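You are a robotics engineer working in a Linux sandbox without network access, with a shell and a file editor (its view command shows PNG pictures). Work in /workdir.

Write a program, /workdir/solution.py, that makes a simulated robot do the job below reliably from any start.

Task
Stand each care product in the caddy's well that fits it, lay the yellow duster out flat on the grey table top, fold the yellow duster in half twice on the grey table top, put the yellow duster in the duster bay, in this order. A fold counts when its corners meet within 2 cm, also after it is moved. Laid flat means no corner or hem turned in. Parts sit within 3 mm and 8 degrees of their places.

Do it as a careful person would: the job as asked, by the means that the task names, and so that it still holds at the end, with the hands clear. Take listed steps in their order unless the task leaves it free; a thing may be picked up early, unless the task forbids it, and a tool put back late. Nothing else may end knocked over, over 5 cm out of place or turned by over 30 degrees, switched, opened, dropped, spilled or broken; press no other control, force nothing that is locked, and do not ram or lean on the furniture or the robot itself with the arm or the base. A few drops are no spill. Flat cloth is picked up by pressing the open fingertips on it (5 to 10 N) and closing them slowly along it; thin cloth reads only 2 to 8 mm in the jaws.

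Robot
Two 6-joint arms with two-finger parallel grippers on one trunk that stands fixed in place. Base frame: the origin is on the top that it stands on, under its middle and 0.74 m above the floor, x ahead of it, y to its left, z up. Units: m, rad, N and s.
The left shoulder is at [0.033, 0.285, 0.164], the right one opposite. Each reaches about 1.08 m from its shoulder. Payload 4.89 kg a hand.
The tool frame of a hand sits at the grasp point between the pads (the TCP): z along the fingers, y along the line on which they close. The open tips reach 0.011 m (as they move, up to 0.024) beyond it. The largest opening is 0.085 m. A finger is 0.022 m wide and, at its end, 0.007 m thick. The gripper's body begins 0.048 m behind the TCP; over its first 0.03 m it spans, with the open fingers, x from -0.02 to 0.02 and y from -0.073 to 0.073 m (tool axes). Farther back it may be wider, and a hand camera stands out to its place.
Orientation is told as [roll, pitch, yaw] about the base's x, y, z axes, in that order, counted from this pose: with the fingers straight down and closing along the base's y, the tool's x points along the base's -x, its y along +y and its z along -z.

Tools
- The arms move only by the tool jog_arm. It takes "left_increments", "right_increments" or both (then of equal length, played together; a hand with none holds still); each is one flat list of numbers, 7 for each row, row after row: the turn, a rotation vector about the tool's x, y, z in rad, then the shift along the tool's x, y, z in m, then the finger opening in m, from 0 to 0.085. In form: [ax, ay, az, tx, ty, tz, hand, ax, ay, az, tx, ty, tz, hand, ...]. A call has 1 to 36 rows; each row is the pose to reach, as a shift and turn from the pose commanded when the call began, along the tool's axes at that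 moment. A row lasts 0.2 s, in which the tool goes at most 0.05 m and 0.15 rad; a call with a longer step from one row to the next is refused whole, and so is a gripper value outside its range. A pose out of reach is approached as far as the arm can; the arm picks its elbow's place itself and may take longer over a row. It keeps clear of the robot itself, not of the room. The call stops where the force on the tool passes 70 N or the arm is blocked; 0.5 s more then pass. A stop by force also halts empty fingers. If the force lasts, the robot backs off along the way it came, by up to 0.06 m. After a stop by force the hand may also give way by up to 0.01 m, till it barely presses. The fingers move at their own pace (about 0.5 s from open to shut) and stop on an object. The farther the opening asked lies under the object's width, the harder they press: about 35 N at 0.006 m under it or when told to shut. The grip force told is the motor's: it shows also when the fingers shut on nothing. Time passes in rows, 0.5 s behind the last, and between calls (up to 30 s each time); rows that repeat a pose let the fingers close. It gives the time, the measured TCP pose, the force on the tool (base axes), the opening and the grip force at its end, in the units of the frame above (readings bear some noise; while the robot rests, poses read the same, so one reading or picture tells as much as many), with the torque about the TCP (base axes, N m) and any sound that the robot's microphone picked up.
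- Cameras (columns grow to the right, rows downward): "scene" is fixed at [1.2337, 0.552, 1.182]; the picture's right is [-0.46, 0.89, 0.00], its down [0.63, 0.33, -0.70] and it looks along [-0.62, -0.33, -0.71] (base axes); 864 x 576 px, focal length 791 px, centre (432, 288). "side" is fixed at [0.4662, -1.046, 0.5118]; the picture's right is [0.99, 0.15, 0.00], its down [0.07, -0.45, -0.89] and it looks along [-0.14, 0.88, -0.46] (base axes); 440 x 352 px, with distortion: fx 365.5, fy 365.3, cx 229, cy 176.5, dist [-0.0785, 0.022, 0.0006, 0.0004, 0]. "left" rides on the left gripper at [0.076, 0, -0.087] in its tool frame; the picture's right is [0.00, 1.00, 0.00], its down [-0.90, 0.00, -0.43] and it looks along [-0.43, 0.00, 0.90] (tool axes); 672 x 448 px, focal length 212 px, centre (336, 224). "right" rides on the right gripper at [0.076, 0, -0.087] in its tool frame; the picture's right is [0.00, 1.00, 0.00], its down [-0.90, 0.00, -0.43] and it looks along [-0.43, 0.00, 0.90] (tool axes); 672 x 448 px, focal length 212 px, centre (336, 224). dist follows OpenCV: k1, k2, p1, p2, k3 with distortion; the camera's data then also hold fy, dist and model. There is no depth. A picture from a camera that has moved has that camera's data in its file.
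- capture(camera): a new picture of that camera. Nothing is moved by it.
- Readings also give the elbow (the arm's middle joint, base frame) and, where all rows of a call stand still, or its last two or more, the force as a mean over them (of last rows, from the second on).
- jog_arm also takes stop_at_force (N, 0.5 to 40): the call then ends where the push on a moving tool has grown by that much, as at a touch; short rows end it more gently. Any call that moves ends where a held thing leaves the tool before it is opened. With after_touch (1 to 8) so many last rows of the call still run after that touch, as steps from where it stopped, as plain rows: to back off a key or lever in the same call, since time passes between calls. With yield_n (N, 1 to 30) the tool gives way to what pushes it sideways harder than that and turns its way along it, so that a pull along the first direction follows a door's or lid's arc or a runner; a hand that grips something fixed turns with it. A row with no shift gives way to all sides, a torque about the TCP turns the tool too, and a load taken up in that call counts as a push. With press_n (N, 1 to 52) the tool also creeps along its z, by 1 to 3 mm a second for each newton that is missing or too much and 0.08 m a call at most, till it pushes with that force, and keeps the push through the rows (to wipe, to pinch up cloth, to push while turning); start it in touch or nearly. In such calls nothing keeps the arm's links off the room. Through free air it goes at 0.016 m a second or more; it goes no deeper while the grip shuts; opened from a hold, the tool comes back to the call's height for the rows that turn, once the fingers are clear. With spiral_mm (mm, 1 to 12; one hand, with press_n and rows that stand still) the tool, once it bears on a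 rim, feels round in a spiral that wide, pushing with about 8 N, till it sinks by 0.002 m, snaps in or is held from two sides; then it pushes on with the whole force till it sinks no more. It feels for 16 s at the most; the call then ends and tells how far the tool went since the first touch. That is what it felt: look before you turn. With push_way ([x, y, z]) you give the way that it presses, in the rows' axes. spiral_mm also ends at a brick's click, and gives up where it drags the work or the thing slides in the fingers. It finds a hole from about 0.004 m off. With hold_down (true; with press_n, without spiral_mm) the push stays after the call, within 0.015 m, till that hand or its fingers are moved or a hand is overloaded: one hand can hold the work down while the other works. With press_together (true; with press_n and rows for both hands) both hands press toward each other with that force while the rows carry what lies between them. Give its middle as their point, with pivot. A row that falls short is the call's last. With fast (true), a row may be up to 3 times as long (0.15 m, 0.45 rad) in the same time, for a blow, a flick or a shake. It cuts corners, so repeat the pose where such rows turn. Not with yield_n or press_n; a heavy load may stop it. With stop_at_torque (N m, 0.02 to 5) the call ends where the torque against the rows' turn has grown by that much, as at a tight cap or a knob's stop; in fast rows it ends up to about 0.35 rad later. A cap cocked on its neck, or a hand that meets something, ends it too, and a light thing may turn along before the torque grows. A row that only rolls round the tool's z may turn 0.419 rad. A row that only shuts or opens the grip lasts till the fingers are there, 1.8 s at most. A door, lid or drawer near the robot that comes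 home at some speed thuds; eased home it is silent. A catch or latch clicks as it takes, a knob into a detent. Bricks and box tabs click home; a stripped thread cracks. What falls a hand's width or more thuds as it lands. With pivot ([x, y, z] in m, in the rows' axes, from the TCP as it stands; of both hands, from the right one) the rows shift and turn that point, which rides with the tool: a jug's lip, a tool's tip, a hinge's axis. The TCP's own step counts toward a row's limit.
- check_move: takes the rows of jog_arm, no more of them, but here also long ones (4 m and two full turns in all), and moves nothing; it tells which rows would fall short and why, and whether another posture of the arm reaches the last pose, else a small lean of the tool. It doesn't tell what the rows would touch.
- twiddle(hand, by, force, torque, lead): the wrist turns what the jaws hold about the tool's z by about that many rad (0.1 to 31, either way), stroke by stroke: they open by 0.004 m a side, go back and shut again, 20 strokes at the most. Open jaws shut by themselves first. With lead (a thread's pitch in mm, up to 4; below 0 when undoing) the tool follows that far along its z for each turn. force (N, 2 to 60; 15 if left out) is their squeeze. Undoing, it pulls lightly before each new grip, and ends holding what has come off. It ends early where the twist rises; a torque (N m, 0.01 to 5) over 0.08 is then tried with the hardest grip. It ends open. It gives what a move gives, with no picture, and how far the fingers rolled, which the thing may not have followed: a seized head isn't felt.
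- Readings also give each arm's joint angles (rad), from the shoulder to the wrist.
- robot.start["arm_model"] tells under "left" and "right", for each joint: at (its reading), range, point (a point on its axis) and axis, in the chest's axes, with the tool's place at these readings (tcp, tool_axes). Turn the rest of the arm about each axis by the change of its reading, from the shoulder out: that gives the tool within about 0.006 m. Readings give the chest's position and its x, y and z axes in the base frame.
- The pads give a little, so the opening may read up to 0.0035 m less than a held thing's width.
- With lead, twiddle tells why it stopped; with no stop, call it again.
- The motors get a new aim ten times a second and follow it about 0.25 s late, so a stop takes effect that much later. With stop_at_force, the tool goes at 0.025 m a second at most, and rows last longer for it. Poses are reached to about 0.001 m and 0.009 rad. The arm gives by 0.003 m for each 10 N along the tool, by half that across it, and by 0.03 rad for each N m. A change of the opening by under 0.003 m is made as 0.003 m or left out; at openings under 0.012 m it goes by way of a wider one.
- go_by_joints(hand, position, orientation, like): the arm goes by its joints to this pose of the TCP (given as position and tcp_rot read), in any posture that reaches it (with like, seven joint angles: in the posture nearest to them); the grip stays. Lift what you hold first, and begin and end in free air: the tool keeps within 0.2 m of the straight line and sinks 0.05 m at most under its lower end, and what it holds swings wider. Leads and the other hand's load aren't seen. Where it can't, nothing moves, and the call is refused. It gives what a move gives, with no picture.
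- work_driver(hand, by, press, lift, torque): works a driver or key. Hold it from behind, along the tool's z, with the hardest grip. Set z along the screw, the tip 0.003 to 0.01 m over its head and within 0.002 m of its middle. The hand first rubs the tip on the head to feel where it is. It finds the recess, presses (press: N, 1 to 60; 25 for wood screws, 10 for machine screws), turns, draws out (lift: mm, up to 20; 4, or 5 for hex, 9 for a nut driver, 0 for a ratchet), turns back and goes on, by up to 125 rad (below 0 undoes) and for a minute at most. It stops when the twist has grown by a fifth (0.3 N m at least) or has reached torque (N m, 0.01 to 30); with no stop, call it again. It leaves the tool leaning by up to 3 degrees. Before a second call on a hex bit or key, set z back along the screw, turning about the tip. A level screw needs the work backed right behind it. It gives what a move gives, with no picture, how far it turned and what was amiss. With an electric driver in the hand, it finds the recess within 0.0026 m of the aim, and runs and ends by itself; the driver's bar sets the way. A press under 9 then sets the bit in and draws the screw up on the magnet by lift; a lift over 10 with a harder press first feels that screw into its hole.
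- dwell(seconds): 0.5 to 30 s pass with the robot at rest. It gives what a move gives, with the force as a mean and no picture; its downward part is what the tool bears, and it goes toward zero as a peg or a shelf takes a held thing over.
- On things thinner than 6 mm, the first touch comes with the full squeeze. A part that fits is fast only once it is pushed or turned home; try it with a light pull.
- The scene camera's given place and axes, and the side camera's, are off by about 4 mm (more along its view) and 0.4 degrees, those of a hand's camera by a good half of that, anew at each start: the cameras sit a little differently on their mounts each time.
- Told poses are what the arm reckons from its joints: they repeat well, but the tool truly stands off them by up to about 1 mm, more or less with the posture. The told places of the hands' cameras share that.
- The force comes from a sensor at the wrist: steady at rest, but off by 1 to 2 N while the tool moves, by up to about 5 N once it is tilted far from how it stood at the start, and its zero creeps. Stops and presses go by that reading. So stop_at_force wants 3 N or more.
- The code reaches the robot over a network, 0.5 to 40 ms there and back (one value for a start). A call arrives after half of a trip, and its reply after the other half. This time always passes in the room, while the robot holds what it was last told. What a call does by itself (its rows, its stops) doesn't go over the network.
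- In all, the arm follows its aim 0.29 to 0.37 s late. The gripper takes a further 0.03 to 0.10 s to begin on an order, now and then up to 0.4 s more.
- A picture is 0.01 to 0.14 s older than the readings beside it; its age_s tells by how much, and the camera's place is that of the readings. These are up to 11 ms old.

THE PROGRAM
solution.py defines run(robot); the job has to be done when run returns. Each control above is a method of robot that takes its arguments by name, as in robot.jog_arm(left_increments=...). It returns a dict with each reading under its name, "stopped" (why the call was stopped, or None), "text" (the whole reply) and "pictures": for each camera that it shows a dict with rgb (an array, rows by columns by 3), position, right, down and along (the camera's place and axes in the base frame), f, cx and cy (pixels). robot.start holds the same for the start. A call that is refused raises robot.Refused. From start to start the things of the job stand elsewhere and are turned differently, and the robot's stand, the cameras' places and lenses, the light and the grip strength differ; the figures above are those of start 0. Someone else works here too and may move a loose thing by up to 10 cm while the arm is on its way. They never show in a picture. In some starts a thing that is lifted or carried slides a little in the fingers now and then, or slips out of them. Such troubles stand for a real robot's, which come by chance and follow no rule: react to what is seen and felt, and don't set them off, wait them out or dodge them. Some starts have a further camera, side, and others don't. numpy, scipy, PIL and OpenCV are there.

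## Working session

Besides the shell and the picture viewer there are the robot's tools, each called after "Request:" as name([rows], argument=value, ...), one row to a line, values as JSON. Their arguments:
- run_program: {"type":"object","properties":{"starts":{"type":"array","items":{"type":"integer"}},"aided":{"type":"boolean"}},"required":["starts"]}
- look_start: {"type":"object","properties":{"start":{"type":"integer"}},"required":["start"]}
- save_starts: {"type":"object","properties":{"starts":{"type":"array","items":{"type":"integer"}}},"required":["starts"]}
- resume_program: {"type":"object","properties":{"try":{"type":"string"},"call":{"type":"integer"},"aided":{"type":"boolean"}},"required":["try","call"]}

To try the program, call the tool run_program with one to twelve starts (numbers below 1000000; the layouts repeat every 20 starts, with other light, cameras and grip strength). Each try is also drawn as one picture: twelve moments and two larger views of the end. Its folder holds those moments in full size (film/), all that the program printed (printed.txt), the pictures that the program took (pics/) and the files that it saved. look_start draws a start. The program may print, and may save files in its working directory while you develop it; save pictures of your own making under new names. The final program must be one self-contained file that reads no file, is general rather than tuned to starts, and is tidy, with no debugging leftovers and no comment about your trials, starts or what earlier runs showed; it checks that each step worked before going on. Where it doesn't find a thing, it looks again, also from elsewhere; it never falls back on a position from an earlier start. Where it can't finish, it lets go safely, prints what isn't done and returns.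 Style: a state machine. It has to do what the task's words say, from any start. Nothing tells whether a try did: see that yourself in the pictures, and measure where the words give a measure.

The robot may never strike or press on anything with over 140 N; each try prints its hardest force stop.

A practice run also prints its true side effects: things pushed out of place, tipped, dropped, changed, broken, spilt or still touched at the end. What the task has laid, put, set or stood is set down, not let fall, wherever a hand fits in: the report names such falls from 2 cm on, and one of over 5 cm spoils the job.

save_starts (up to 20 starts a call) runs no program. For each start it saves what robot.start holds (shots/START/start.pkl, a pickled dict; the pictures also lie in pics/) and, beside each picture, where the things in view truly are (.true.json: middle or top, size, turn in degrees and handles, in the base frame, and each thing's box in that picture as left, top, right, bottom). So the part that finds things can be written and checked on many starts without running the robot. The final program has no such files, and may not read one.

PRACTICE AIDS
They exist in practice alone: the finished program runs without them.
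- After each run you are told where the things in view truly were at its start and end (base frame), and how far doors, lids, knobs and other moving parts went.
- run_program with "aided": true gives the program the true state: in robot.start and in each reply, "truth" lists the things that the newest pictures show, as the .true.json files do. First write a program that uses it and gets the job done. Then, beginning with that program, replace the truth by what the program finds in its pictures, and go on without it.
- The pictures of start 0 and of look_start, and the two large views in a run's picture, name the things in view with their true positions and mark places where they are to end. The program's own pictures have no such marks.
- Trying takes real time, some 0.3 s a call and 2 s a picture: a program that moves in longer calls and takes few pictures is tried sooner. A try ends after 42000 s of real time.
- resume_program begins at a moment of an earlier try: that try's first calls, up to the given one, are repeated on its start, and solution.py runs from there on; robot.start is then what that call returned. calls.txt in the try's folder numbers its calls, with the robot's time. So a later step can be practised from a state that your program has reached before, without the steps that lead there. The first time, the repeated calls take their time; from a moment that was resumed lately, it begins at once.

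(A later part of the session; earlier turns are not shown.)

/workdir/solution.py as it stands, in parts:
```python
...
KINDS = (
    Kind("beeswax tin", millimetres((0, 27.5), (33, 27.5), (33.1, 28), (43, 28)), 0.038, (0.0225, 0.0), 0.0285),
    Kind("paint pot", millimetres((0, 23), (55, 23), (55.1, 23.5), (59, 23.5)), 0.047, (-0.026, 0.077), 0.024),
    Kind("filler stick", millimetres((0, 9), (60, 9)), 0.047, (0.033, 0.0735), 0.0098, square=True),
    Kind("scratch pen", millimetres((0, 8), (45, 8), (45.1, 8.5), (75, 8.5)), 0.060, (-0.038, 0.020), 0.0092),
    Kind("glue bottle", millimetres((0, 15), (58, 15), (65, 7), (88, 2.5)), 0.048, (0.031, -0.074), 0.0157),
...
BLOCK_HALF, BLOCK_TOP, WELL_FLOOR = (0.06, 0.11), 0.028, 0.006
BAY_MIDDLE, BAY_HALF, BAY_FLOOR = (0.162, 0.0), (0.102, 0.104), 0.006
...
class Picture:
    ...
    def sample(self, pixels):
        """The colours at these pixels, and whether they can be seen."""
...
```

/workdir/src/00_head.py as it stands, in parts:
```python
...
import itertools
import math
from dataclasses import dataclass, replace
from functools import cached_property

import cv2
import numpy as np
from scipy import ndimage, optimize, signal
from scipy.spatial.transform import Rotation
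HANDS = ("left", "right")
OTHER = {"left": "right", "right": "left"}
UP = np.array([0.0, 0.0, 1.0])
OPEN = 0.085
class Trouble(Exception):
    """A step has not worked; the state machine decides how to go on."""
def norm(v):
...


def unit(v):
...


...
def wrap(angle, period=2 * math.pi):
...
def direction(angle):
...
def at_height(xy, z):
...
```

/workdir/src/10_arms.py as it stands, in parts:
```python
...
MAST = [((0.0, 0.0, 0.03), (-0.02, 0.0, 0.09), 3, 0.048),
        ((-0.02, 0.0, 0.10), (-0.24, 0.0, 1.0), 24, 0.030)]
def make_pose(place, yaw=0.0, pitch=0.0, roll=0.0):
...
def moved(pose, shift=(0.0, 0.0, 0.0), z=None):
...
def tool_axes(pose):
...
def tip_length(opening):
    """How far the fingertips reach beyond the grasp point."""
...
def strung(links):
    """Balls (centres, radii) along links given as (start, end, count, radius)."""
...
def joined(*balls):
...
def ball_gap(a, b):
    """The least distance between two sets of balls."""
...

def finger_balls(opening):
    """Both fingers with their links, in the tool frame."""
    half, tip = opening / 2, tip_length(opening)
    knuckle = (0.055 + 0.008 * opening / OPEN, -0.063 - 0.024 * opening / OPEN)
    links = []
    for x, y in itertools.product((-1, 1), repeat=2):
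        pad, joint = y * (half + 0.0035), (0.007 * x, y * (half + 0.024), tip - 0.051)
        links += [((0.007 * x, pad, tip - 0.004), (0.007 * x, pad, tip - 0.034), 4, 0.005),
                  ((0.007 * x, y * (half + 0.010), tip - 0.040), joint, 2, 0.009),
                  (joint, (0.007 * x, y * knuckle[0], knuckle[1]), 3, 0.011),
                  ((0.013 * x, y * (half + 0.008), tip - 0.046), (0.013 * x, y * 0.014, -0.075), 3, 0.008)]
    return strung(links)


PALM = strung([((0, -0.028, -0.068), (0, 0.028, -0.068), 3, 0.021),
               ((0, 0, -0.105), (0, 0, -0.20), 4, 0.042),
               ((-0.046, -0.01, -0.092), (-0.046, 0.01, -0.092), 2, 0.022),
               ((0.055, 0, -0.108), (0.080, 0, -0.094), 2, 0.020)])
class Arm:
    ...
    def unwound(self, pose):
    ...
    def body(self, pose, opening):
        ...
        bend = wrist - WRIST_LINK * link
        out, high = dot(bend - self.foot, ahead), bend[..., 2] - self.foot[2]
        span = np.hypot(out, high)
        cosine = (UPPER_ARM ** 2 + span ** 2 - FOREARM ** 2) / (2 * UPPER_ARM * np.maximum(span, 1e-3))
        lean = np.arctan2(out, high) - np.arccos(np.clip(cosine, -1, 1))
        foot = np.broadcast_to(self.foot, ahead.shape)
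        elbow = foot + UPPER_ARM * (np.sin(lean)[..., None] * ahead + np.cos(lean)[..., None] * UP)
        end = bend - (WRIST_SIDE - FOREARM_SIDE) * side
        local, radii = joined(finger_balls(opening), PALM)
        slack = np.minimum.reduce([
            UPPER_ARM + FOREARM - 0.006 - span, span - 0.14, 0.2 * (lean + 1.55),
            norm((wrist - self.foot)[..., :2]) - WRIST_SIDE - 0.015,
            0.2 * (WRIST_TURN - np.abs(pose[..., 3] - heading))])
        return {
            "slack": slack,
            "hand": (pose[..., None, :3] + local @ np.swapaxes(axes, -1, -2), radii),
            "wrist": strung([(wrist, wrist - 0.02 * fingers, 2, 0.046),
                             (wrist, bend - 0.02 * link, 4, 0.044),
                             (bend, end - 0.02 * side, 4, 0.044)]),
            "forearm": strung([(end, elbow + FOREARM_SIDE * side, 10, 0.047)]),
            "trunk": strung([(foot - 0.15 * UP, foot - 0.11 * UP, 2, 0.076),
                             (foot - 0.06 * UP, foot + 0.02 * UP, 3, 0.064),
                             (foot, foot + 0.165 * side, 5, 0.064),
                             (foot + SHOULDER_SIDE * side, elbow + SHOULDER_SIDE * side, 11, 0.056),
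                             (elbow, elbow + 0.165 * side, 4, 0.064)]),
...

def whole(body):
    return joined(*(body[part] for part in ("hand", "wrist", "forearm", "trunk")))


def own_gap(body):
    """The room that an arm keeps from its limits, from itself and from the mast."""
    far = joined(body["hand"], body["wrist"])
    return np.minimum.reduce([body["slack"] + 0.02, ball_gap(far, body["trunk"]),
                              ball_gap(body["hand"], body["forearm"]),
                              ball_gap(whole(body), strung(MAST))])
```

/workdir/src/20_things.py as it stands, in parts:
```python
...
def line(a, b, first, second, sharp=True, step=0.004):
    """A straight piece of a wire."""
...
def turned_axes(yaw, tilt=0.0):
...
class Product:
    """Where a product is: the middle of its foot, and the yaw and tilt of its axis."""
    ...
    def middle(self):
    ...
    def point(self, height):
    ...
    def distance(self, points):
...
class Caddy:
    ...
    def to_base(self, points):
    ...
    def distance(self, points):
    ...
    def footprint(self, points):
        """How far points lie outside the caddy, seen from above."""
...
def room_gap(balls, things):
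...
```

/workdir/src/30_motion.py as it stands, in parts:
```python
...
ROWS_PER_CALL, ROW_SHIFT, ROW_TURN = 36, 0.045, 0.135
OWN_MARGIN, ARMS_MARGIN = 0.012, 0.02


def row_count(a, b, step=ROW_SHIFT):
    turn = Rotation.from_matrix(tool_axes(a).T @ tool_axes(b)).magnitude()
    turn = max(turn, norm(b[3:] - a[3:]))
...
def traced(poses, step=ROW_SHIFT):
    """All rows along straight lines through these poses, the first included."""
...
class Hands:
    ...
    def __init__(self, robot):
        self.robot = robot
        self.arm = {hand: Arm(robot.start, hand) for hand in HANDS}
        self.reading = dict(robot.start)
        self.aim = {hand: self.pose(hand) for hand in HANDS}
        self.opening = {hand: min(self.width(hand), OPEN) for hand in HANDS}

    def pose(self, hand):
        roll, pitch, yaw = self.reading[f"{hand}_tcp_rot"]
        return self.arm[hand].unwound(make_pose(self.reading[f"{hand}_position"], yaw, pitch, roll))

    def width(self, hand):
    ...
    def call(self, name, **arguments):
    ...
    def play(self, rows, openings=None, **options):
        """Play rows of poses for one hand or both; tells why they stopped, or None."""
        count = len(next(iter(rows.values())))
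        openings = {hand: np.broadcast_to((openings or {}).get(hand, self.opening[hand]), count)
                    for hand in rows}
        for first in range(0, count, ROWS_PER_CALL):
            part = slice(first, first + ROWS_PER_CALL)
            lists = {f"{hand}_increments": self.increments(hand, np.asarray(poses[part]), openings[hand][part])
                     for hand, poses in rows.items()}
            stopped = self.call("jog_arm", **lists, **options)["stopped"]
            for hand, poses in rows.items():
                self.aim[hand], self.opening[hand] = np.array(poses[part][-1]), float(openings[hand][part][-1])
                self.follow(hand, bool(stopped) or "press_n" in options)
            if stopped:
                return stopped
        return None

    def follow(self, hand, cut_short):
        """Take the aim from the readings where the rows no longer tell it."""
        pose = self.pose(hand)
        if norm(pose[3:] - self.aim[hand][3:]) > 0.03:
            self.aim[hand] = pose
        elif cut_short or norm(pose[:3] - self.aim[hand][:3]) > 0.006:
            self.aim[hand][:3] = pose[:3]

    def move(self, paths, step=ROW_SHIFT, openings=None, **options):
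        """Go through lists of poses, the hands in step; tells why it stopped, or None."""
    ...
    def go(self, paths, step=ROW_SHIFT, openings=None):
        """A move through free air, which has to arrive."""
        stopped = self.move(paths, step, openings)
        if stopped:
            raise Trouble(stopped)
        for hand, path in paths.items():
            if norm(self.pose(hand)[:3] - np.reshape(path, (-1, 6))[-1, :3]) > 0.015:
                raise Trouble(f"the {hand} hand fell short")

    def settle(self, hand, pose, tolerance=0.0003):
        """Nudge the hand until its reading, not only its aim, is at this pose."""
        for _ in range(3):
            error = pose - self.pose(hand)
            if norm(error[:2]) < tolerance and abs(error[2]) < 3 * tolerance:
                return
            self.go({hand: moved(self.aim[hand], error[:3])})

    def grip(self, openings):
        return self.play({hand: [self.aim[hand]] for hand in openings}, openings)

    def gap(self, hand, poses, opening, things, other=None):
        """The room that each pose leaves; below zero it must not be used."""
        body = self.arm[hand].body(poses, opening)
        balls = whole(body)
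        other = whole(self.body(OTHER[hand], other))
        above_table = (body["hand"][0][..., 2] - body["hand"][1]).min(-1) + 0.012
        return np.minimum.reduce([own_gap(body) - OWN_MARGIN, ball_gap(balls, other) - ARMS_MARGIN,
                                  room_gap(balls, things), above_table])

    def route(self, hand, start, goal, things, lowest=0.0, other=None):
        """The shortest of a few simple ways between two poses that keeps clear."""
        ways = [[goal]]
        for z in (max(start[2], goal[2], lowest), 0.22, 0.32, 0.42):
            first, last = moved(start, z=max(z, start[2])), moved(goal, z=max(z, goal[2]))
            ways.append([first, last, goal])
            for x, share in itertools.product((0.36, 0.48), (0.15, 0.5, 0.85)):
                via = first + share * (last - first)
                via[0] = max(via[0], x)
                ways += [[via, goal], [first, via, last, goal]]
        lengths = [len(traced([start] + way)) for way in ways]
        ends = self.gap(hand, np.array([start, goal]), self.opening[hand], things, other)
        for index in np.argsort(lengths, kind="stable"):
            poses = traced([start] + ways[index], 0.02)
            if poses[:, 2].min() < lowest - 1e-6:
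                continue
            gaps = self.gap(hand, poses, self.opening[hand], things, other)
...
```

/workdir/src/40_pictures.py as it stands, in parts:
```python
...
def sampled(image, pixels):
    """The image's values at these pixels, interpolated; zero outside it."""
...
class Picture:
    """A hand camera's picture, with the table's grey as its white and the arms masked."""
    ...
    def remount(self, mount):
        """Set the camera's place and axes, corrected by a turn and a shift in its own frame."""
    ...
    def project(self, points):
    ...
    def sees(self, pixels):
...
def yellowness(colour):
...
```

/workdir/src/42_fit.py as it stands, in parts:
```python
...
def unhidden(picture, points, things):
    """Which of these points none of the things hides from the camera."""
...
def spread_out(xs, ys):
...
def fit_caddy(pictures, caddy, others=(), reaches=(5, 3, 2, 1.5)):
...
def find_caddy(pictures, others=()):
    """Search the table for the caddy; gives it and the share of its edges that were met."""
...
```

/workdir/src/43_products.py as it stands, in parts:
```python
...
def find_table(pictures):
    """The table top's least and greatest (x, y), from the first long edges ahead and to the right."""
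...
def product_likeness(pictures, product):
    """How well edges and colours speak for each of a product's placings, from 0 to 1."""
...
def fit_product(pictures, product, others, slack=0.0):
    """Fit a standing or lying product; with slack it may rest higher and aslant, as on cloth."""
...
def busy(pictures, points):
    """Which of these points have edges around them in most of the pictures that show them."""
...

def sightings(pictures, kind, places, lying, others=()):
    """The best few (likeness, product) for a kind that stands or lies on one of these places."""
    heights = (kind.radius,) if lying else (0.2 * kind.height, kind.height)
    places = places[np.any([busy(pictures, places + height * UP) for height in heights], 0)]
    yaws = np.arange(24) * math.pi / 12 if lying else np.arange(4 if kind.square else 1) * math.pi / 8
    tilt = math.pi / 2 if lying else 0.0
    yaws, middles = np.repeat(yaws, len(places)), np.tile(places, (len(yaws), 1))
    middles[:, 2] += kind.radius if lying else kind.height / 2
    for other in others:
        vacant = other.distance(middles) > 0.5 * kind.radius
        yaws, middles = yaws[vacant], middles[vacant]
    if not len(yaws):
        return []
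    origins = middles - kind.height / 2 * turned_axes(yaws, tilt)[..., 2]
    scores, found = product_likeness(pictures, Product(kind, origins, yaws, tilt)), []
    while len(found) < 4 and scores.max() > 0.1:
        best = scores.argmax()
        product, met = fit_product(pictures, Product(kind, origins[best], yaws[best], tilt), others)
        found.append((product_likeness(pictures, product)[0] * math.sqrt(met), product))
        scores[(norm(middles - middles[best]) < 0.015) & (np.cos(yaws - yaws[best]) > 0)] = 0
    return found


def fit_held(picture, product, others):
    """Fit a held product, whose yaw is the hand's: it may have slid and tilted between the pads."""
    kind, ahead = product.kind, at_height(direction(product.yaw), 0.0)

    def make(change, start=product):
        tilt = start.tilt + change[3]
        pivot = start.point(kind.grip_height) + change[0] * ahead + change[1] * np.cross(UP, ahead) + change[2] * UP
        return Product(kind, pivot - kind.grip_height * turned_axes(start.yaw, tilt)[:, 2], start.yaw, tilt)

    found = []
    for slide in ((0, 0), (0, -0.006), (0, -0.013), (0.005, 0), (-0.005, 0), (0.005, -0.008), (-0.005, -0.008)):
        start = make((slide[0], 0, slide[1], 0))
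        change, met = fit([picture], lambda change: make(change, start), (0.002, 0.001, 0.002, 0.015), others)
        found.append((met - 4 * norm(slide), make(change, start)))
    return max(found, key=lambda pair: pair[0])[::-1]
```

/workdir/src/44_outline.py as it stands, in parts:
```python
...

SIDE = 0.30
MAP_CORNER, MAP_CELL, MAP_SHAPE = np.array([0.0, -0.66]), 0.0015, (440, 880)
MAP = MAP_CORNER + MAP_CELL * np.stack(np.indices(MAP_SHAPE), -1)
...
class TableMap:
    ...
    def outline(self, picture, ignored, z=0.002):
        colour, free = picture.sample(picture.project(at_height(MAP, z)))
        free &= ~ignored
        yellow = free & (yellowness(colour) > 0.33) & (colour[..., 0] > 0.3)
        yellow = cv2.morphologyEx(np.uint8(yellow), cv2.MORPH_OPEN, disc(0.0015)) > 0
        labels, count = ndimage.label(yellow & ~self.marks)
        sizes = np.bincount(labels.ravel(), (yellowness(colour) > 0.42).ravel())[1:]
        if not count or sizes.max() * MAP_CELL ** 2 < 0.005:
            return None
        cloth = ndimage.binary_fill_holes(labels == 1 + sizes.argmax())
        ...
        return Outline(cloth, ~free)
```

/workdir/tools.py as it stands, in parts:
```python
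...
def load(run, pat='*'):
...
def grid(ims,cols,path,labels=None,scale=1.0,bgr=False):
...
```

```bash
cd /workdir; python3 - <<'E'
s=open('src/10_arms.py').read()
s=s.replace('''        local, radii = joined(finger_balls(opening), PALM)
''','')
s=s.replace('''            "hand": (pose[..., None, :3] + local @ np.swapaxes(axes, -1, -2), radii),
''','''            "fingers": carried(finger_balls(opening), pose),
            "palm": carried(PALM, pose),
''')
s=s.replace('''def finger_balls(opening):''','''def carried(balls, pose):
    """Balls given in the tool frame, with the tool at this pose."""
    return pose[..., None, :3] + balls[0] @ np.swapaxes(tool_axes(pose), -1, -2), balls[1]


def bottom(balls):
    return (balls[0][..., 2] - balls[1]).min(-1)


def finger_balls(opening):''')
a=s.index("def whole(body)")
s=s[:a]+'''def whole(body):
    return joined(*(body[part] for part in ("fingers", "palm", "wrist", "forearm", "trunk")))


def own_gap(body):
    """The room that an arm keeps from its limits, from itself, from the mast and from the table."""
    hand = joined(body["fingers"], body["palm"])
    return np.minimum.reduce([body["slack"] + 0.02, ball_gap(joined(hand, body["wrist"]), body["trunk"]),
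                              ball_gap(hand, body["forearm"]), ball_gap(whole(body), strung(MAST)),
                              bottom(body["fingers"]) + 0.04, bottom(joined(body["palm"], body["wrist"])) + 0.005])


'''
open('src/10_arms.py','w').write(s)
s=open('src/00_head.py').read()
s=s.replace("import math\n","import math\nimport time\nfrom collections import Counter, deque\n").replace("from scipy import ndimage, optimize, signal","from scipy import ndimage")
open('src/00_head.py','w').write(s)
s=open('src/43_products.py').read()
a=s.index("def sightings"); b=s.index("def fit_held")
s=s[:a]+'''def rated(pictures, product, others, slack=0.0):
    """The product fitted anew, and how sure the pictures make it."""
    product, met = fit_product(pictures, product, others, slack)
    return product_likeness(pictures, product)[0] * math.sqrt(met), product


def sightings(pictures, kind, places, tilt, others, slack=0.0):
    """The best few (likeness, product) for a kind that rests with this tilt on one of these places."""
    rise = kind.height / 2 * math.cos(tilt) + kind.radius * math.sin(tilt)
    heights = (rise,) if tilt else (0.2 * kind.height, kind.height)
    places = places[np.any([busy(pictures, places + height * UP) for height in heights], 0)] + rise * UP
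    for other in others:
        places = places[other.distance(places) > 0.5 * kind.radius]
    if not len(places):
        return []
    yaws = np.arange(24) * math.pi / 12 if tilt else np.arange(4 if kind.square else 1) * math.pi / 8
    yaws, middles = np.repeat(yaws, len(places)), np.tile(places, (len(yaws), 1))
    origins = middles - kind.height / 2 * turned_axes(yaws, tilt)[..., 2]
    scores, found = product_likeness(pictures, Product(kind, origins, yaws, tilt)), []
    while len(found) < 4 and scores.max() > 0.12:
        best = scores.argmax()
        found.append(rated(pictures, Product(kind, origins[best], yaws[best], tilt), others, slack))
        scores[(norm(middles - middles[best]) < 0.015) & (np.cos(yaws - yaws[best]) > 0)] = 0
    return found


def in_plain_view(picture, product, others):
    points = product.point(np.linspace(0.1, 1.0, 4)[:, None] * product.kind.height)
    pixels = picture.project(points)
    return (norm(product.middle - picture.place) < 0.45 and np.abs(pixels[:, 0] - picture.centre[0]).max() < 280
            and pixels[:, 1].min() > 12 and unhidden(picture, points, [(other, 0.004) for other in others]).all())


def fit_held(picture, product, others):
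    """Fit a held product, whose yaw is the hand's: it may have slid and tilted between the pads."""
    kind, axes = product.kind, turned_axes(product.yaw)

    def shifted(start, change):
        tilt = start.tilt + change[3]
        pivot = start.point(kind.grip_height) + axes @ change[:3]
        return Product(kind, pivot - kind.grip_height * turned_axes(start.yaw, tilt)[:, 2], start.yaw, tilt)

    found = []
    for out, down, tilt in [(0, 0, 0)] + list(itertools.product((0, -0.005, 0.005), (0.005, 0.011), (0, -0.1, 0.1))):
        start = shifted(product, np.array([out, 0, -down, tilt]))
        change, met = fit([picture], lambda change: shifted(start, change), (0.001, 0.001, 0.0015, 0.012), others, (3, 2, 1.5))
        found.append((met - 0.06 * bool(down) - 0.03 * bool(out) - 0.03 * bool(tilt), shifted(start, change)))
        if found[0][0] > 0.88:
            break
    return max(found, key=lambda pair: pair[0])


'''
open('src/43_products.py','w').write(s)
s=open('src/44_outline.py').read()
s=s.replace("SIDE = 0.30","SIDE = 0.32")
s=s.replace('''        colour, free = picture.sample(picture.project(at_height(MAP, z)))
        free &= ~ignored
''','''        pixels = picture.project(at_height(MAP, z))
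        colour, free = sampled(picture.colour, pixels), picture.sees(pixels) & ~ignored
''')
open('src/44_outline.py','w').write(s)
s=open('src/30_motion.py').read()
s=s.replace('''        self.opening = {hand: min(self.width(hand), OPEN) for hand in HANDS}
''','''        self.opening = {hand: min(self.width(hand), OPEN) for hand in HANDS}
        self.parked = {hand: PARKING[hand][0] for hand in HANDS}
        self.load = dict.fromkeys(HANDS)
        self.out_of_reach = []
''')
s=s.replace('''OWN_MARGIN, ARMS_MARGIN = 0.012, 0.02
''','''OWN_MARGIN, ARMS_MARGIN = 0.012, 0.02
GIVE_PER_NEWTON = 0.0003
PARKING = {"left": make_pose([[0.50, 0.50, 0.40]]),
           "right": make_pose([[0.50, -0.50, 0.40], [0.53, -0.42, 0.40], [0.56, -0.34, 0.40], [0.58, -0.26, 0.40]])}
''')
s=s.replace('''                self.follow(hand, bool(stopped) or "press_n" in options)
''','''                self.follow(hand, 0.0 if stopped or "press_n" in options else 0.006)
                self.aim[hand][:3] += GIVE_PER_NEWTON * options.get("press_n", 0.0) * tool_axes(self.aim[hand])[:, 2]
''')
s=s.replace('''    def follow(self, hand, cut_short):''','''    def follow(self, hand, tolerance):''').replace("elif cut_short or norm(pose[:3] - self.aim[hand][:3]) > 0.006:","elif norm(pose[:3] - self.aim[hand][:3]) >= tolerance:")
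a=s.index("        for hand, path in paths.items():\n            if norm(self.pose(hand)[:3] - np.reshape"); 
s=s[:a]+'''        for hand, path in paths.items():
            goal = np.reshape(path, (-1, 6))[-1]
            if norm(self.pose(hand)[:3] - goal[:3]) > 0.012 or norm(self.pose(hand)[3:] - goal[3:]) > 0.06:
                self.out_of_reach.append((hand, goal))
                raise Trouble(f"the {hand} hand fell short")

    def grip(self, openings):
        return self.play({hand: [self.aim[hand]] for hand in openings}, openings)

    def reachable(self, hand, poses):
        """Which poses are not like one that this hand has fallen short of."""
        fine = np.ones(poses.shape[:-1], bool)
        for goal in (goal for tried, goal in self.out_of_reach if tried == hand):
            off = poses - goal
            fine &= (norm(off[..., :3]) > 0.04) | (np.abs(off[..., 3]) > 0.45) | (norm(off[..., 4:]) > 0.12)
        return fine

    def gap(self, hand, poses, opening, things, other=None):
        """The room that each pose leaves; below zero it must not be used."""
        body = self.arm[hand].body(poses, opening)
        balls = whole(body)
        gaps = [own_gap(body) - OWN_MARGIN, room_gap(balls, things),
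                ball_gap(balls, whole(self.body(OTHER[hand], other))) - ARMS_MARGIN]
        if self.load[hand] is not None:
            gaps.append(room_gap(carried(self.load[hand], poses), things))
        return np.minimum.reduce(gaps)

    def route(self, hand, goal, things, lowest=0.0):
        """The shortest of a few simple ways to a pose that keeps clear, or None."""
        start, ways = self.aim[hand], [[goal]]
        for z in (0.0, 0.16, 0.22, 0.32, 0.42):
            z = max(z, start[2], goal[2], lowest)
            first, last = moved(start, z=z), moved(goal, z=z)
            ways.append([first, last, goal])
            for x, share in itertools.product((0.36, 0.48), (0.15, 0.5, 0.85)):
                via = first + share * (last - first)
                via[0] = max(via[0], x)
                ways += [[via, goal], [first, via, last, goal]]
        ends = self.gap(hand, np.array([start, goal]), self.opening[hand], things)
        for way in sorted(ways, key=lambda way: len(traced([start] + way))):
            poses = traced([start] + way, 0.02)
            travelled = np.minimum(norm(poses[:, :2] - start[:2]), norm(poses[:, :2] - goal[:2]))
            needed = np.minimum(0.012, min(ends[0], max(ends[1], 0.0)) - 0.001 + 0.3 * travelled)
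            if poses[travelled > 0.001, 2].min(initial=1.0) >= lowest - 1e-6:
                if (self.gap(hand, poses, self.opening[hand], things) >= needed).all():
                    return way
        return None

    def travel(self, hand, goal, things, opening=None, lowest=0.0):
        goal = self.arm[hand].unwound(goal)
        way = self.route(hand, goal, things, lowest)
        if way is None:
            self.out_of_reach.append((hand, goal))
            raise Trouble(f"no clear way for the {hand} hand")
        self.go({hand: way}, openings=None if opening is None else {hand: opening})

    def choose_parking(self, things):
        for hand, poses in PARKING.items():
            gaps = room_gap(whole(self.body(hand, poses)), things)
            self.parked[hand] = poses[np.argmax(np.minimum(gaps, 0.015))]

    def arrange(self, goals, things, openings=None, lowest=0.0):
        """Bring the hands to these poses and park a hand that has none: together if that is clear, else in turn."""
        goals = {hand: self.arm[hand].unwound(goals.get(hand, self.parked[hand])) for hand in HANDS}
        openings = {hand: (openings or {}).get(hand, OPEN) for hand in HANDS}
        count = max(row_count(self.aim[hand], goals[hand], 0.02) for hand in HANDS)
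        lines = {hand: np.linspace(self.aim[hand], goals[hand], count + 1) for hand in HANDS}
        gaps = [self.gap(hand, lines[hand], max(openings[hand], self.opening[hand]), things, lines[OTHER[hand]])
                for hand in HANDS]
        if np.min(gaps) > 0.008 and min(line[:, 2].min() for line in lines.values()) >= lowest:
            self.go(goals, openings=openings)
            return
        waiting = [hand for hand in HANDS if norm(self.aim[hand] - goals[hand]) > 0.005]
        if len(waiting) == 2 and all(self.route(hand, goals[hand], things, lowest) is None for hand in HANDS):
            for hand in sorted(HANDS, key=lambda hand: self.route(hand, self.parked[hand], things, lowest) is None):
                self.travel(hand, self.parked[hand], things, lowest=lowest)
        waiting.sort(key=lambda hand: (self.route(hand, goals[hand], things, lowest) is None, -goals[hand][2]))
        for hand in waiting:
            self.travel(hand, goals[hand], things, openings[hand], lowest)
        if any(abs(openings[hand] - self.opening[hand]) > 0.002 for hand in HANDS):
            self.grip(openings)


'''
open('src/30_motion.py','w').write(s)
E
cat > src/50_plan.py <<'E'
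# ---------------------------------------------------------------- planning looks and grips

CAMERA = np.array([0.076, 0.0, -0.087])
STANDING_LEANS = (0.0, -0.2, 0.26, -0.35, 0.45, 0.7, 0.95)
FALLEN_LEANS = (-0.65, 0.95, -0.5, 1.1, -0.8, 0.8, 1.25, -0.3, 0.5, 0.0)
PAD_INSET, PICK_PLAY, PLACE_PLAY = 0.010, 0.028, 0.010


def view_poses(hands, hand, target, distance, things):
    """The poses from which a hand's camera looks down on a point from this far, the plainest first."""
    yaws, pitches = (grid.ravel() for grid in np.meshgrid(np.arange(12) * math.pi / 6, (0, -0.3, 0.3, -0.55, 0.55)))
    poses = make_pose([0, 0, 0], yaws, pitches)
    poses[:, :3] = target - tool_axes(poses) @ (CAMERA + distance * unit([-0.15, 0, 1]))
    poses = hands.arm[hand].unwound(poses)
    clear = hands.gap(hand, poses, OPEN, things, hands.parked[OTHER[hand]]) > 0.015
    poses = poses[clear & hands.reachable(hand, poses)]
    return poses[np.argsort(np.abs(poses[:, 4]) + 0.1 * np.abs(poses[:, 3]))]


def grip_pose(product, yaw, lean):
    """The pose that has the pads on a product at its grip height, the hand leaning from its axis."""
    kind = product.kind
    pitch = lean + product.tilt * np.cos(yaw - product.yaw)
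    pose = make_pose(product.point(kind.grip_height), yaw, pitch)
    tip_above_table = pose[..., 2] - PAD_INSET * np.cos(pitch) - 0.011 * np.abs(np.sin(pitch))
    pose[..., 2] += np.maximum(0.002 - tip_above_table, 0)
    pose[..., :3] -= (tip_length(kind.width) - PAD_INSET) * tool_axes(pose)[..., 2]
    return pose


def hover_rise(product):
    kind = product.kind
    return 0.035 + (kind.height - kind.grip_height if product.upright else kind.radius + 0.02)


@dataclass
class Grip:
    """How a product sits in a hand: its foot in the tool frame, and the hand's lean from its axis."""
    kind: Kind
    foot: np.ndarray
    lean: float

    @classmethod
    def of(cls, product, pose):
        foot = (product.origin - pose[:3]) @ tool_axes(pose)
        return cls(product.kind, foot, pose[4] - product.tilt * math.cos(pose[3] - product.yaw))

    def product(self, pose):
        return Product(self.kind, pose[:3] + tool_axes(pose) @ self.foot, pose[3], pose[4] - self.lean)

    def pose(self, foot, yaw):
        """The hand's pose that has the product upright on this point."""
        pose = make_pose(foot, yaw, self.lean)
        pose[..., :3] -= tool_axes(pose) @ self.foot
        return pose

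    @property
    def balls(self):
        axis = -np.array([-math.sin(self.lean), 0, math.cos(self.lean)])
        radius = self.kind.radius * (1.3 if self.kind.square else 1.0)
        return strung([(self.foot + 0.5 * radius * axis, self.foot + (self.kind.height - 0.5 * radius) * axis, 8, radius)])


@dataclass
class Transfer:
    cost: float
    hand: str
    product: Product
    goal: Product
    lean: float
    pick: np.ndarray
    place: np.ndarray


def best_hold(hands, hand, product, lean, play, things):
    """The best (cost, pose) for reaching down to a product, or None."""
    kind = product.kind
    count = 2 if not product.upright else 4 if kind.square else 24
    poses = hands.arm[hand].unwound(grip_pose(product, product.yaw + np.arange(count) * 2 * math.pi / count, lean))
    poses = poses[np.abs(poses[:, 4]) < 1.3]
    if not len(poses):
        return None
    column = np.array([moved(poses, (0, 0, rise)) for rise in (0.0, 0.02, 0.04, 0.065, 0.095, 0.125)])
    gaps = hands.gap(hand, column, min(OPEN, kind.width + play), things, hands.parked[OTHER[hand]]).min(0)
    costs = np.maximum(0.014 - gaps, 0) * 150 + 0.15 * np.abs(poses[:, 3]) + 2.0 * np.abs(poses[:, 4])
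    costs[(gaps < 0.002) | ~hands.reachable(hand, column).all(0)] = np.inf
    best = np.argmin(costs)
    return (costs[best], poses[best]) if np.isfinite(costs[best]) else None


def plan_transfer(hands, product, goals, things):
    """The best Transfer of a product to the first of these goals that it can be brought to, or None."""
    picks = {}
    for goal in goals:
        plans = []
        for lean, hand in itertools.product(STANDING_LEANS if product.upright else FALLEN_LEANS, HANDS):
            if product.upright and plans and min(plan.cost for plan in plans) < 4.0 * abs(lean):
                break
            if (lean, hand) not in picks:
                picks[lean, hand] = (best_hold(hands, hand, product, lean, PICK_PLAY, things)
                                     or best_hold(hands, hand, product, lean, PLACE_PLAY, things))
            pick = picks[lean, hand]
            place = pick and best_hold(hands, hand, goal, lean, PLACE_PLAY, things)
            if place:
                change = 0.0 if norm(hands.aim[OTHER[hand]] - hands.parked[OTHER[hand]]) < 0.05 else 0.4
                plans.append(Transfer(pick[0] + place[0] + change, hand, product, goal, lean, pick[1], place[1]))
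        if plans:
            return min(plans, key=lambda plan: plan.cost)
    return None


def roomy_opening(hands, hand, pose, kind, things):
    """As wide an opening for reaching round a product as its neighbours allow."""
    column = np.array([moved(pose, (0, 0, rise)) for rise in (0.0, 0.02, 0.04)])
    for play in np.linspace(PICK_PLAY, PLACE_PLAY, 4):
        opening = min(OPEN, kind.width + play)
        if hands.gap(hand, column, opening, things, hands.parked[OTHER[hand]]).min() > 0.002:
            break
    return opening


E
```

```text
(no output)
```

```bash
cd /workdir; cat > src/60_scene.py <<'E'
# ---------------------------------------------------------------- what is known of the table

SURE, DOUBTFUL = 0.32, 0.22
CALM = 0.25


class Scene:
    """Takes the pictures and keeps track of table, caddy and products."""

    def __init__(self, hands):
        self.hands = hands
        self.mounts = {hand: np.zeros(6) for hand in HANDS}
        self.recent = deque(maxlen=8)
        self.table = self.caddy = None
        self.loose, self.last_seen = {}, {}
        self.seated, self.given_up = [], []

    def products(self, without=None):
        seats = [self.caddy.seat(kind) for kind in self.seated]
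        return [product for product in seats + list(self.loose.values()) if product.kind != without]

    def things(self, without=None):
        return [self.caddy] + self.products(without) if self.caddy else []

    @property
    def missing(self):
        return [kind for kind in KINDS if kind not in (*self.loose, *self.seated, *self.given_up)]

    def note(self, product):
        kind = product.kind
        self.forget(kind)
        self.last_seen[kind] = product.middle
        if product.upright and norm(product.origin - self.caddy.seat(kind).origin) < 0.0045:
            self.seated.append(kind)
        else:
            self.loose[kind] = product

    def forget(self, kind):
        self.loose.pop(kind, None)
        self.seated = [other for other in self.seated if other != kind]

    def see(self, hand):
        """A picture from a hand's camera, once the arm has come to rest."""
        hands = self.hands
        time.sleep(CALM)
        shot = hands.call("capture", camera=hand)["pictures"][hand]
        arms = [hands.arm[arm].body(hands.pose(arm), np.clip(hands.width(arm), 0, OPEN)) for arm in HANDS]
        self.recent.append(Picture(shot, joined(*map(whole, arms)), self.mounts[hand]))
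        return self.recent[-1]

    def look_at(self, target, distance, choice=0):
        """Look down on a point with whichever hand can; choice picks another side to look from."""
        hands, things = self.hands, self.things()
        for hand in sorted(HANDS, key=lambda hand: abs(target[1] - 0.08 - hands.arm[hand].foot[1])):
            poses = view_poses(hands, hand, target, distance, things)
            if choice:
                poses = poses[np.abs(poses[:, 4]) > 0.1]
            if len(poses):
                hands.arrange({hand: poses[3 * choice % len(poses)]}, things)
                return self.see(hand)
        raise Trouble("no pose to look from")

    def calibrate(self, hand):
        """Look at the caddy from several sides, which tells how the hand's camera is mounted."""
        hands, things = self.hands, self.things()
        poses = view_poses(hands, hand, self.caddy.to_base(BLOCK_TOP * UP), 0.19, things)
        pictures = []
        while len(poses) and len(pictures) < 3:
            pose, poses = poses[0], poses[np.abs(wrap(poses[:, 3] - poses[0, 3])) > 1.2]
            poses = poses[np.argsort(np.abs(poses[:, 4]) + 0.2 * np.abs(poses[:, 3] - pose[3]))]
            try:
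                hands.arrange({hand: pose}, things, lowest=0.09)
            except Trouble:
                continue
            pictures.append(self.see(hand))
        if len(pictures) > 1:
            caddy, mount, met = calibrate(pictures, self.caddy)
            if met > 0.65:
                self.caddy, self.mounts[hand] = caddy, mount

    def refit_caddy(self, picture, held=()):
        """Fit the caddy to a picture, and search for it if it has been moved; tells whether it showed."""
        caddy, met = fit_caddy([picture], self.caddy, self.products() + list(held))
        if met < 0.55:
            caddy, met = find_caddy([picture], held)
            caddy, met = fit_caddy([picture], caddy, [*map(caddy.seat, self.seated), *held])
        if met >= 0.55:
            self.caddy = caddy
        return met >= 0.55

    def places(self, pictures):
        """Points of the table and the caddy that a product could rest on, as far as they are in view."""
        places = spread_out(*(np.arange(low + 0.01, high, 0.005) for low, high in self.table.T))
        places = places[np.any([picture.sees(picture.project(places)) & (norm(places - picture.place) < 0.6)
                                for picture in pictures], 0)]
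        on_block = self.caddy.distance(at_height(places, 0.02)) < 0
        places[:, 2] = np.where(on_block, BLOCK_TOP, np.where(self.caddy.footprint(places) < 0, BAY_FLOOR, 0))
        return places

    def find(self, pictures, tilt=0.0, rise=0.0, slack=0.0):
        """Look in these pictures for the missing products, resting with this tilt."""
        places, found = self.places(pictures) + rise * UP, []
        wells = np.array([self.caddy.seat(kind).origin for kind in KINDS])
        for kind in self.missing:
            others = self.products()
            found += sightings(pictures, kind, np.vstack([places, wells]), tilt, others, slack)
        for score, product in sorted(found, key=lambda pair: -pair[0]):
            vacant = all(other.distance(product.middle) > 0.004 for other in self.products())
            if score > SURE + 0.04 * slack and vacant and product.kind in self.missing:
                self.note(product)

    def review(self, picture):
        """Check the products that a picture shows plainly, and forget those that are no longer there."""
        for product in self.products():
            others = self.products(product.kind)
            if product.upright and in_plain_view(picture, product, others):
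                score, fitted = rated([picture], product, others)
                if score < DOUBTFUL:
                    self.forget(product.kind)
                elif product.kind in self.loose and norm(fitted.origin - product.origin) > 0.005:
                    self.note(fitted)

    def bare(self, spot, radius):
        """Whether the newest picture of a spot on the table shows no cloth there."""
        points = spot + at_height(radius * np.array([0.5, 1.0])[:, None, None] * direction(np.arange(12) * math.pi / 6), 0.0)
        for picture in reversed(self.recent):
            pixels = picture.project(points)
            if picture.sees(pixels).all():
                return (yellowness(sampled(picture.colour, pixels)) < 0.33).all()
        return False

    def free_spots(self, product):
        """Places on the table to stand a product for a while, the handiest first."""
        spots = spread_out(np.arange(0.24, self.table[1, 0] - 0.08, 0.04), np.arange(-0.42, 0.2, 0.04))
        room = room_gap((spots[:, None] + 0.02 * UP, np.array([product.kind.radius])), self.things(product.kind))
        costs = (norm(spots[:, :2] - (0.36, -0.12)) + 0.5 * norm(spots[:, :2] - product.middle[:2])
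                 + 5 * np.maximum(0.08 - room, 0))
        if product.upright and product.origin[2] < 0.003:
            costs[norm(spots - product.origin) < 0.06] = np.inf
        order = [i for i in np.argsort(costs) if room[i] > 0.03 and np.isfinite(costs[i])]
        bare = (spots[i] for i in order if self.bare(spots[i], product.kind.radius + 0.015))
        return [Product(product.kind, spot) for spot in itertools.islice(bare, 8)]


E
cat > src/70_stock.py <<'E'
# ---------------------------------------------------------------- the steps for the products

CADDY_VIEWS = make_pose([[0.48, 0.33, 0.30], [0.42, 0.45, 0.40], [0.42, 0.20, 0.40]], 0.0, 0.15)
TABLE_VIEWS = np.array([[0.52, -0.28, 0.26, 0.0, 0.1, 0], [0.36, -0.28, 0.26, 0.0, 0.45, 0], [0.42, -0.10, 0.26, 0.3, 0.3, 0]])
SEARCH_POINTS = ((0.42, -0.15), (0.22, -0.15), (0.42, -0.42), (0.24, -0.40), (0.42, 0.15), (0.2, 0.12),
                 (0.42, 0.42), (0.24, 0.45), (0.08, -0.14), (0.08, 0.16))
SQUEEZE, LIFT = 0.005, 0.08
WELL_DEPTH = BLOCK_TOP - WELL_FLOOR


class ProductSteps:
    """The states that bring the products into their wells."""

    def __init__(self, hands, scene):
        self.hands, self.scene = hands, scene
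        self.transfer = self.grip = None
        self.tries = Counter()

    def survey(self):
        hands, scene = self.hands, self.scene
        hands.parked["right"] = PARKING["right"][-1]
        for view in CADDY_VIEWS:
            hands.arrange({"left": view, "right": TABLE_VIEWS[0]}, [], lowest=0.16)
            caddy, met = find_caddy([scene.see("left")])
            if met > 0.45:
                break
        else:
            raise Trouble("the caddy was not found")
        scene.caddy, pictures = caddy, [scene.see("right")]
        scene.calibrate("left")
        for view in TABLE_VIEWS[1:]:
            hands.arrange({"right": view}, scene.things())
            pictures.append(scene.see("right"))
        scene.calibrate("right")
        for picture in pictures:
            picture.remount(scene.mounts["right"])
        scene.table = find_table(pictures)
        scene.find(pictures)
        return State.SEARCH

    def search(self):
        """Look for the missing products: first where they were last seen, then all over the table."""
        scene, pictures = self.scene, []
        last = [scene.last_seen[kind][:2] for kind in scene.missing if kind in scene.last_seen][:1]
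        for index, point in enumerate(3 * last + list(SEARCH_POINTS)):
            if not scene.missing:
                break
            try:
                pictures.append(scene.look_at(at_height(point, 0.0), 0.33, index if index < 3 * len(last) else 0))
            except Trouble:
                continue
            if norm(np.subtract(point, scene.caddy.origin[:2])) < 0.2:
                scene.refit_caddy(pictures[-1])
            scene.review(pictures[-1])
            scene.find(pictures[-2:])
            scene.find(pictures[-2:], math.pi / 2)
            if last and index == 2:
                for tilt, rise in ((math.pi / 2, 0.012), (1.15, 0), (0.75, 0), (0.35, 0), (math.pi / 2, 0.028)):
                    scene.find(pictures, tilt, rise, slack=1.0)
        scene.given_up += scene.missing
        return State.CHOOSE

    def choose(self):
        """Plan the next transfer: into a well if that is possible, else to a free spot."""
        hands, scene = self.hands, self.scene
        if scene.missing:
            return State.SEARCH
        hands.choose_parking(scene.things())
        waiting = [scene.loose[kind] for kind in KINDS if kind in scene.loose and self.tries[kind] < 10]
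        waiting.sort(key=lambda product: product.upright)
        if not waiting:
            return State.CHECK_WELLS
        for product in waiting:
            kind, things = product.kind, scene.things(product.kind)
            seat = scene.caddy.seat(kind)
            self.transfer = None
            if product.upright and self.leaves_room(seat, waiting):
                self.transfer = plan_transfer(hands, product, [seat], things)
            if not self.transfer and self.tries[kind, "moved"] < 3:
                self.transfer = plan_transfer(hands, product, scene.free_spots(product), things)
            if self.transfer:
                self.tries[kind] += 1
                return State.PICK
        if hands.out_of_reach:
            hands.out_of_reach.clear()
            return State.CHOOSE
        return State.CHECK_WELLS

    def leaves_room(self, seat, waiting):
        """Whether the lower products can still be put in their wells once this one is in."""
        caddy = self.scene.caddy
        things = [caddy, seat, *map(caddy.seat, self.scene.seated)]
        lower = [caddy.seat(other.kind) for other in waiting if KINDS.index(other.kind) < KINDS.index(seat.kind)]
        return all(any(best_hold(self.hands, "left", other, lean, PLACE_PLAY, things) for lean in STANDING_LEANS[:3])
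                   for other in lower)

    def locate(self, product, pictures):
        """Fit the product to be picked to the newest pictures; None if it is not there."""
        scene = self.scene
        score, fitted = rated(pictures, product, scene.products(product.kind), slack=float(not product.upright))
        if score < DOUBTFUL + 0.03:
            scene.forget(product.kind)
            return None
        scene.note(fitted)
        return fitted

    def pick(self):
        hands, scene, transfer = self.hands, self.scene, self.transfer
        hand, product, kind = transfer.hand, transfer.product, transfer.product.kind
        opening = roomy_opening(hands, hand, transfer.pick, kind, scene.things(kind))
        hover = moved(transfer.pick, (0, 0, hover_rise(product)))
        hands.arrange({hand: hover}, scene.things(), {hand: opening})

        earlier = [] if product.upright else list(scene.recent)[-2:]
        picture = scene.see(hand)
        scene.review(picture)
        fitted = self.locate(product, earlier + [picture])
        if scene.missing:
            scene.find([picture])
            return State.CHOOSE
        pose = self.regripped(hand, fitted, transfer.pick)
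        column = np.linspace(pose, hover, 4)
        if norm(fitted.middle - product.middle) > 0.008 or hands.gap(hand, column, opening, scene.things(kind)).min() < -0.002:
            return State.CHOOSE

        if hands.move({hand: [moved(pose, z=hover[2] - 0.02), pose]}, stop_at_force=6):
            if hands.pose(hand)[2] > pose[2] + 0.004:
                scene.forget(kind)
                raise Trouble(f"the hand met something on its way to the {kind.name}")
        fitted = self.locate(fitted, [scene.see(hand)] + ([] if product.upright else [picture]))
        if not fitted:
            raise Trouble(f"the {kind.name} is not between the fingers")
        error = self.regripped(hand, fitted, pose) - hands.pose(hand)
        if product.upright and (norm(error[:2]) > 0.002 or abs(error[3]) > 0.04):
            hands.go({hand: hands.aim[hand] + error * (1, 1, 0, 1, 0, 0)})

        hands.grip({hand: kind.width - SQUEEZE})
        self.grip = Grip.of(fitted, hands.pose(hand))
        self.grip.foot[1] = 0.0
        scene.forget(kind)
        hands.load[hand] = self.grip.balls
        if not self.holding():
            raise Trouble(f"the {kind.name} was not gripped")
        return State.CARRY

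    def regripped(self, hand, product, pose):
        """The planned grip, moved to where the product turned out to be."""
        yaw = pose[3]
        if product.kind.square or not product.upright:
            yaw += wrap(product.yaw - yaw, math.pi / 2 if product.upright else math.pi)
        return grip_pose(product, yaw, self.transfer.lean)

    def holding(self):
        return self.grip is not None and -0.0045 < self.hands.width(self.transfer.hand) - self.grip.kind.width < 0.004

    def go_holding(self, path):
        self.hands.go({self.transfer.hand: path})
        if not self.holding():
            raise Trouble(f"the {self.grip.kind.name} has slipped")

    def carry(self):
        hands, scene, transfer = self.hands, self.scene, self.transfer
        hand, goal = transfer.hand, transfer.goal
        for_well = goal.origin[2] > 0
        lifted = moved(hands.aim[hand], (0, 0, LIFT + (0.0 if transfer.product.upright else 0.04)))
        over = self.grip.pose(at_height(goal.origin, 0.125 if for_well else LIFT), transfer.place[3])
        if self.grip.product(hands.aim[hand]).origin[2] < 0.07:
            self.go_holding(lifted)
        way = hands.route(hand, over, scene.things(), lowest=min(hands.aim[hand][2], over[2]))
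        if way is None:
            hands.out_of_reach.append((hand, over))
            raise Trouble(f"no clear way for the {goal.kind.name}")
        self.go_holding(way)
        return State.INSERT if for_well else State.SET_DOWN

    def measure_grip(self):
        """See how the product sits in the fingers now; gives the picture and the product."""
        hand = self.transfer.hand
        picture, pose = self.scene.see(hand), self.hands.pose(hand)
        met, product = fit_held(picture, self.grip.product(pose), self.scene.products())
        if met > 0.5:
            self.grip = Grip.of(product, pose)
        return picture, self.grip.product(pose)

    def aim_at(self, foot, yaw):
        """The aim that brings the held product upright onto this point, as the hand now reads."""
        hand = self.transfer.hand
        return self.hands.aim[hand] + self.grip.pose(foot, yaw) - self.hands.pose(hand)

    def insert(self):
        hands, scene, transfer = self.hands, self.scene, self.transfer
        hand, kind, yaw = transfer.hand, self.grip.kind, transfer.place[3]
        picture, held = self.measure_grip()
        scene.refit_caddy(picture, [held])
        if norm(scene.caddy.seat(kind).origin - transfer.goal.origin) > 0.006:
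            return self.redirect([scene.caddy.seat(kind)])
        for attempt in range(3):
            self.go_holding(self.aim_at(at_height(scene.caddy.seat(kind).origin, BLOCK_TOP + 0.028), yaw))
            picture, held = self.measure_grip()
            if not scene.refit_caddy(picture, [held]):
                raise Trouble("the wells do not show")
            if kind.square:
                yaw += wrap(scene.caddy.yaw - yaw, math.pi / 2)
            home = self.aim_at(scene.caddy.seat(kind).origin, yaw)
            if self.lower_into_well(home):
                return self.let_go()
        raise Trouble(f"the {kind.name} does not go into its well")

    def lower_into_well(self, home):
        """Lower the product until it bears on something, feel for the well if that is the rim."""
        hands, hand = self.hands, self.transfer.hand
        down = (-UP @ tool_axes(home)).tolist()

        def height():
            if not self.holding():
                raise Trouble(f"the {self.grip.kind.name} has slipped")
            return hands.pose(hand)[2] - home[2]

        self.go_holding(moved(home, (0, 0, WELL_DEPTH + 0.014)))
        hands.move({hand: moved(home, (0, 0, -0.008))}, stop_at_force=8)
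        if height() > 0.013:
            hands.play({hand: [hands.aim[hand]] * 2}, press_n=8, spiral_mm=3, push_way=down)
        if 0.005 < height() < 0.017:
            hands.play({hand: [hands.aim[hand]] * 5}, press_n=14, push_way=down)
        return height() < 0.013

    def set_down(self):
        hands, hand, goal = self.hands, self.transfer.hand, self.transfer.goal
        self.tries[goal.kind, "moved"] += 1
        self.measure_grip()
        home = self.aim_at(goal.origin, self.transfer.place[3])
        self.go_holding(moved(home, (0, 0, 0.02)))
        hands.move({hand: moved(home, (0, 0, -0.012))}, stop_at_force=5)
        return self.let_go()

    def let_go(self):
        """Open the hand, draw it up, and see that the product stands where it was put."""
        hands, scene, hand, kind = self.hands, self.scene, self.transfer.hand, self.grip.kind
        product = self.grip.product(hands.pose(hand))
        in_well = scene.caddy.footprint(product.origin) < 0
        hands.grip({hand: min(OPEN, kind.width + PLACE_PLAY)})
        self.grip = hands.load[hand] = None
        scene.note(scene.caddy.seat(kind) if in_well else Product(kind, at_height(product.origin, 0.0), product.yaw))
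        hands.go({hand: moved(hands.aim[hand], (0, 0, 0.11))})
        picture = scene.see(hand)
        if in_well:
            scene.refit_caddy(picture)
        scene.review(picture)
        return State.CHOOSE

    def redirect(self, goals):
        """Give the held product another goal, the first of these that can be reached."""
        for goal in goals:
            place = best_hold(self.hands, self.transfer.hand, goal, self.grip.lean, PLACE_PLAY, self.scene.things())
            if place:
                self.transfer = replace(self.transfer, goal=goal, place=place[1])
                return State.CARRY
        raise Trouble(f"no place for the {self.grip.kind.name}")

    def recover(self):
        """After trouble: stand a product that is still held on the table, or look for one that fell."""
        hands, scene = self.hands, self.scene
        if self.holding():
            return self.redirect(scene.free_spots(self.grip.product(hands.pose(self.transfer.hand))))
        if self.grip:
            scene.last_seen[self.grip.kind] = hands.pose(self.transfer.hand)[:3]
            self.release_crooked(self.transfer.hand)
        self.grip, hands.load = None, dict.fromkeys(HANDS)
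        hands.rise(0.17)
        scene.recent = deque(list(scene.recent)[-4:], maxlen=8)
        return State.CHOOSE if scene.table is not None else State.SURVEY

    def release_crooked(self, hand):
        """Set down and let go what sits in the fingers in some unplanned way."""
        hands = self.hands
        if hands.width(hand) > hands.opening[hand] + 0.002 and hands.reading[f"{hand}_gripper_force"] > 5:
            hands.move({hand: moved(hands.aim[hand], z=0.01)}, stop_at_force=5)
            hands.grip({hand: min(OPEN, hands.width(hand) + 0.02)})

    def check_wells(self):
        """Look at the caddy aslant and see that each product stands in its well."""
        scene = self.scene
        self.tries["check"] += 1
        picture = scene.look_at(scene.caddy.to_base(0.05 * UP), 0.27, self.tries["check"])
        scene.refit_caddy(picture)
        scene.review(picture)
        return State.SEARCH if scene.missing and self.tries["check"] < 4 else State.INSPECT


E
python3 - <<'E'
s=open('/workdir/src/30_motion.py').read()
s=s.replace('''    def reachable(self''','''    def rise(self, height):
        """Draw each hand that is lower straight up to this height."""
        for hand in HANDS:
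            if self.aim[hand][2] < height - 0.005:
                self.move({hand: moved(self.aim[hand], z=height)})

    def reachable(self''')
s=s.replace('''                self.aim[hand][:3] += GIVE_PER_NEWTON * options.get("press_n", 0.0) * tool_axes(self.aim[hand])[:, 2]
''','''                push = options.get("press_n", 0.0) * tool_axes(self.aim[hand]) @ options.get("push_way", UP)
                self.aim[hand][:3] += GIVE_PER_NEWTON * push
''')
open('/workdir/src/30_motion.py','w').write(s)
E
```

```text
(no output)
```

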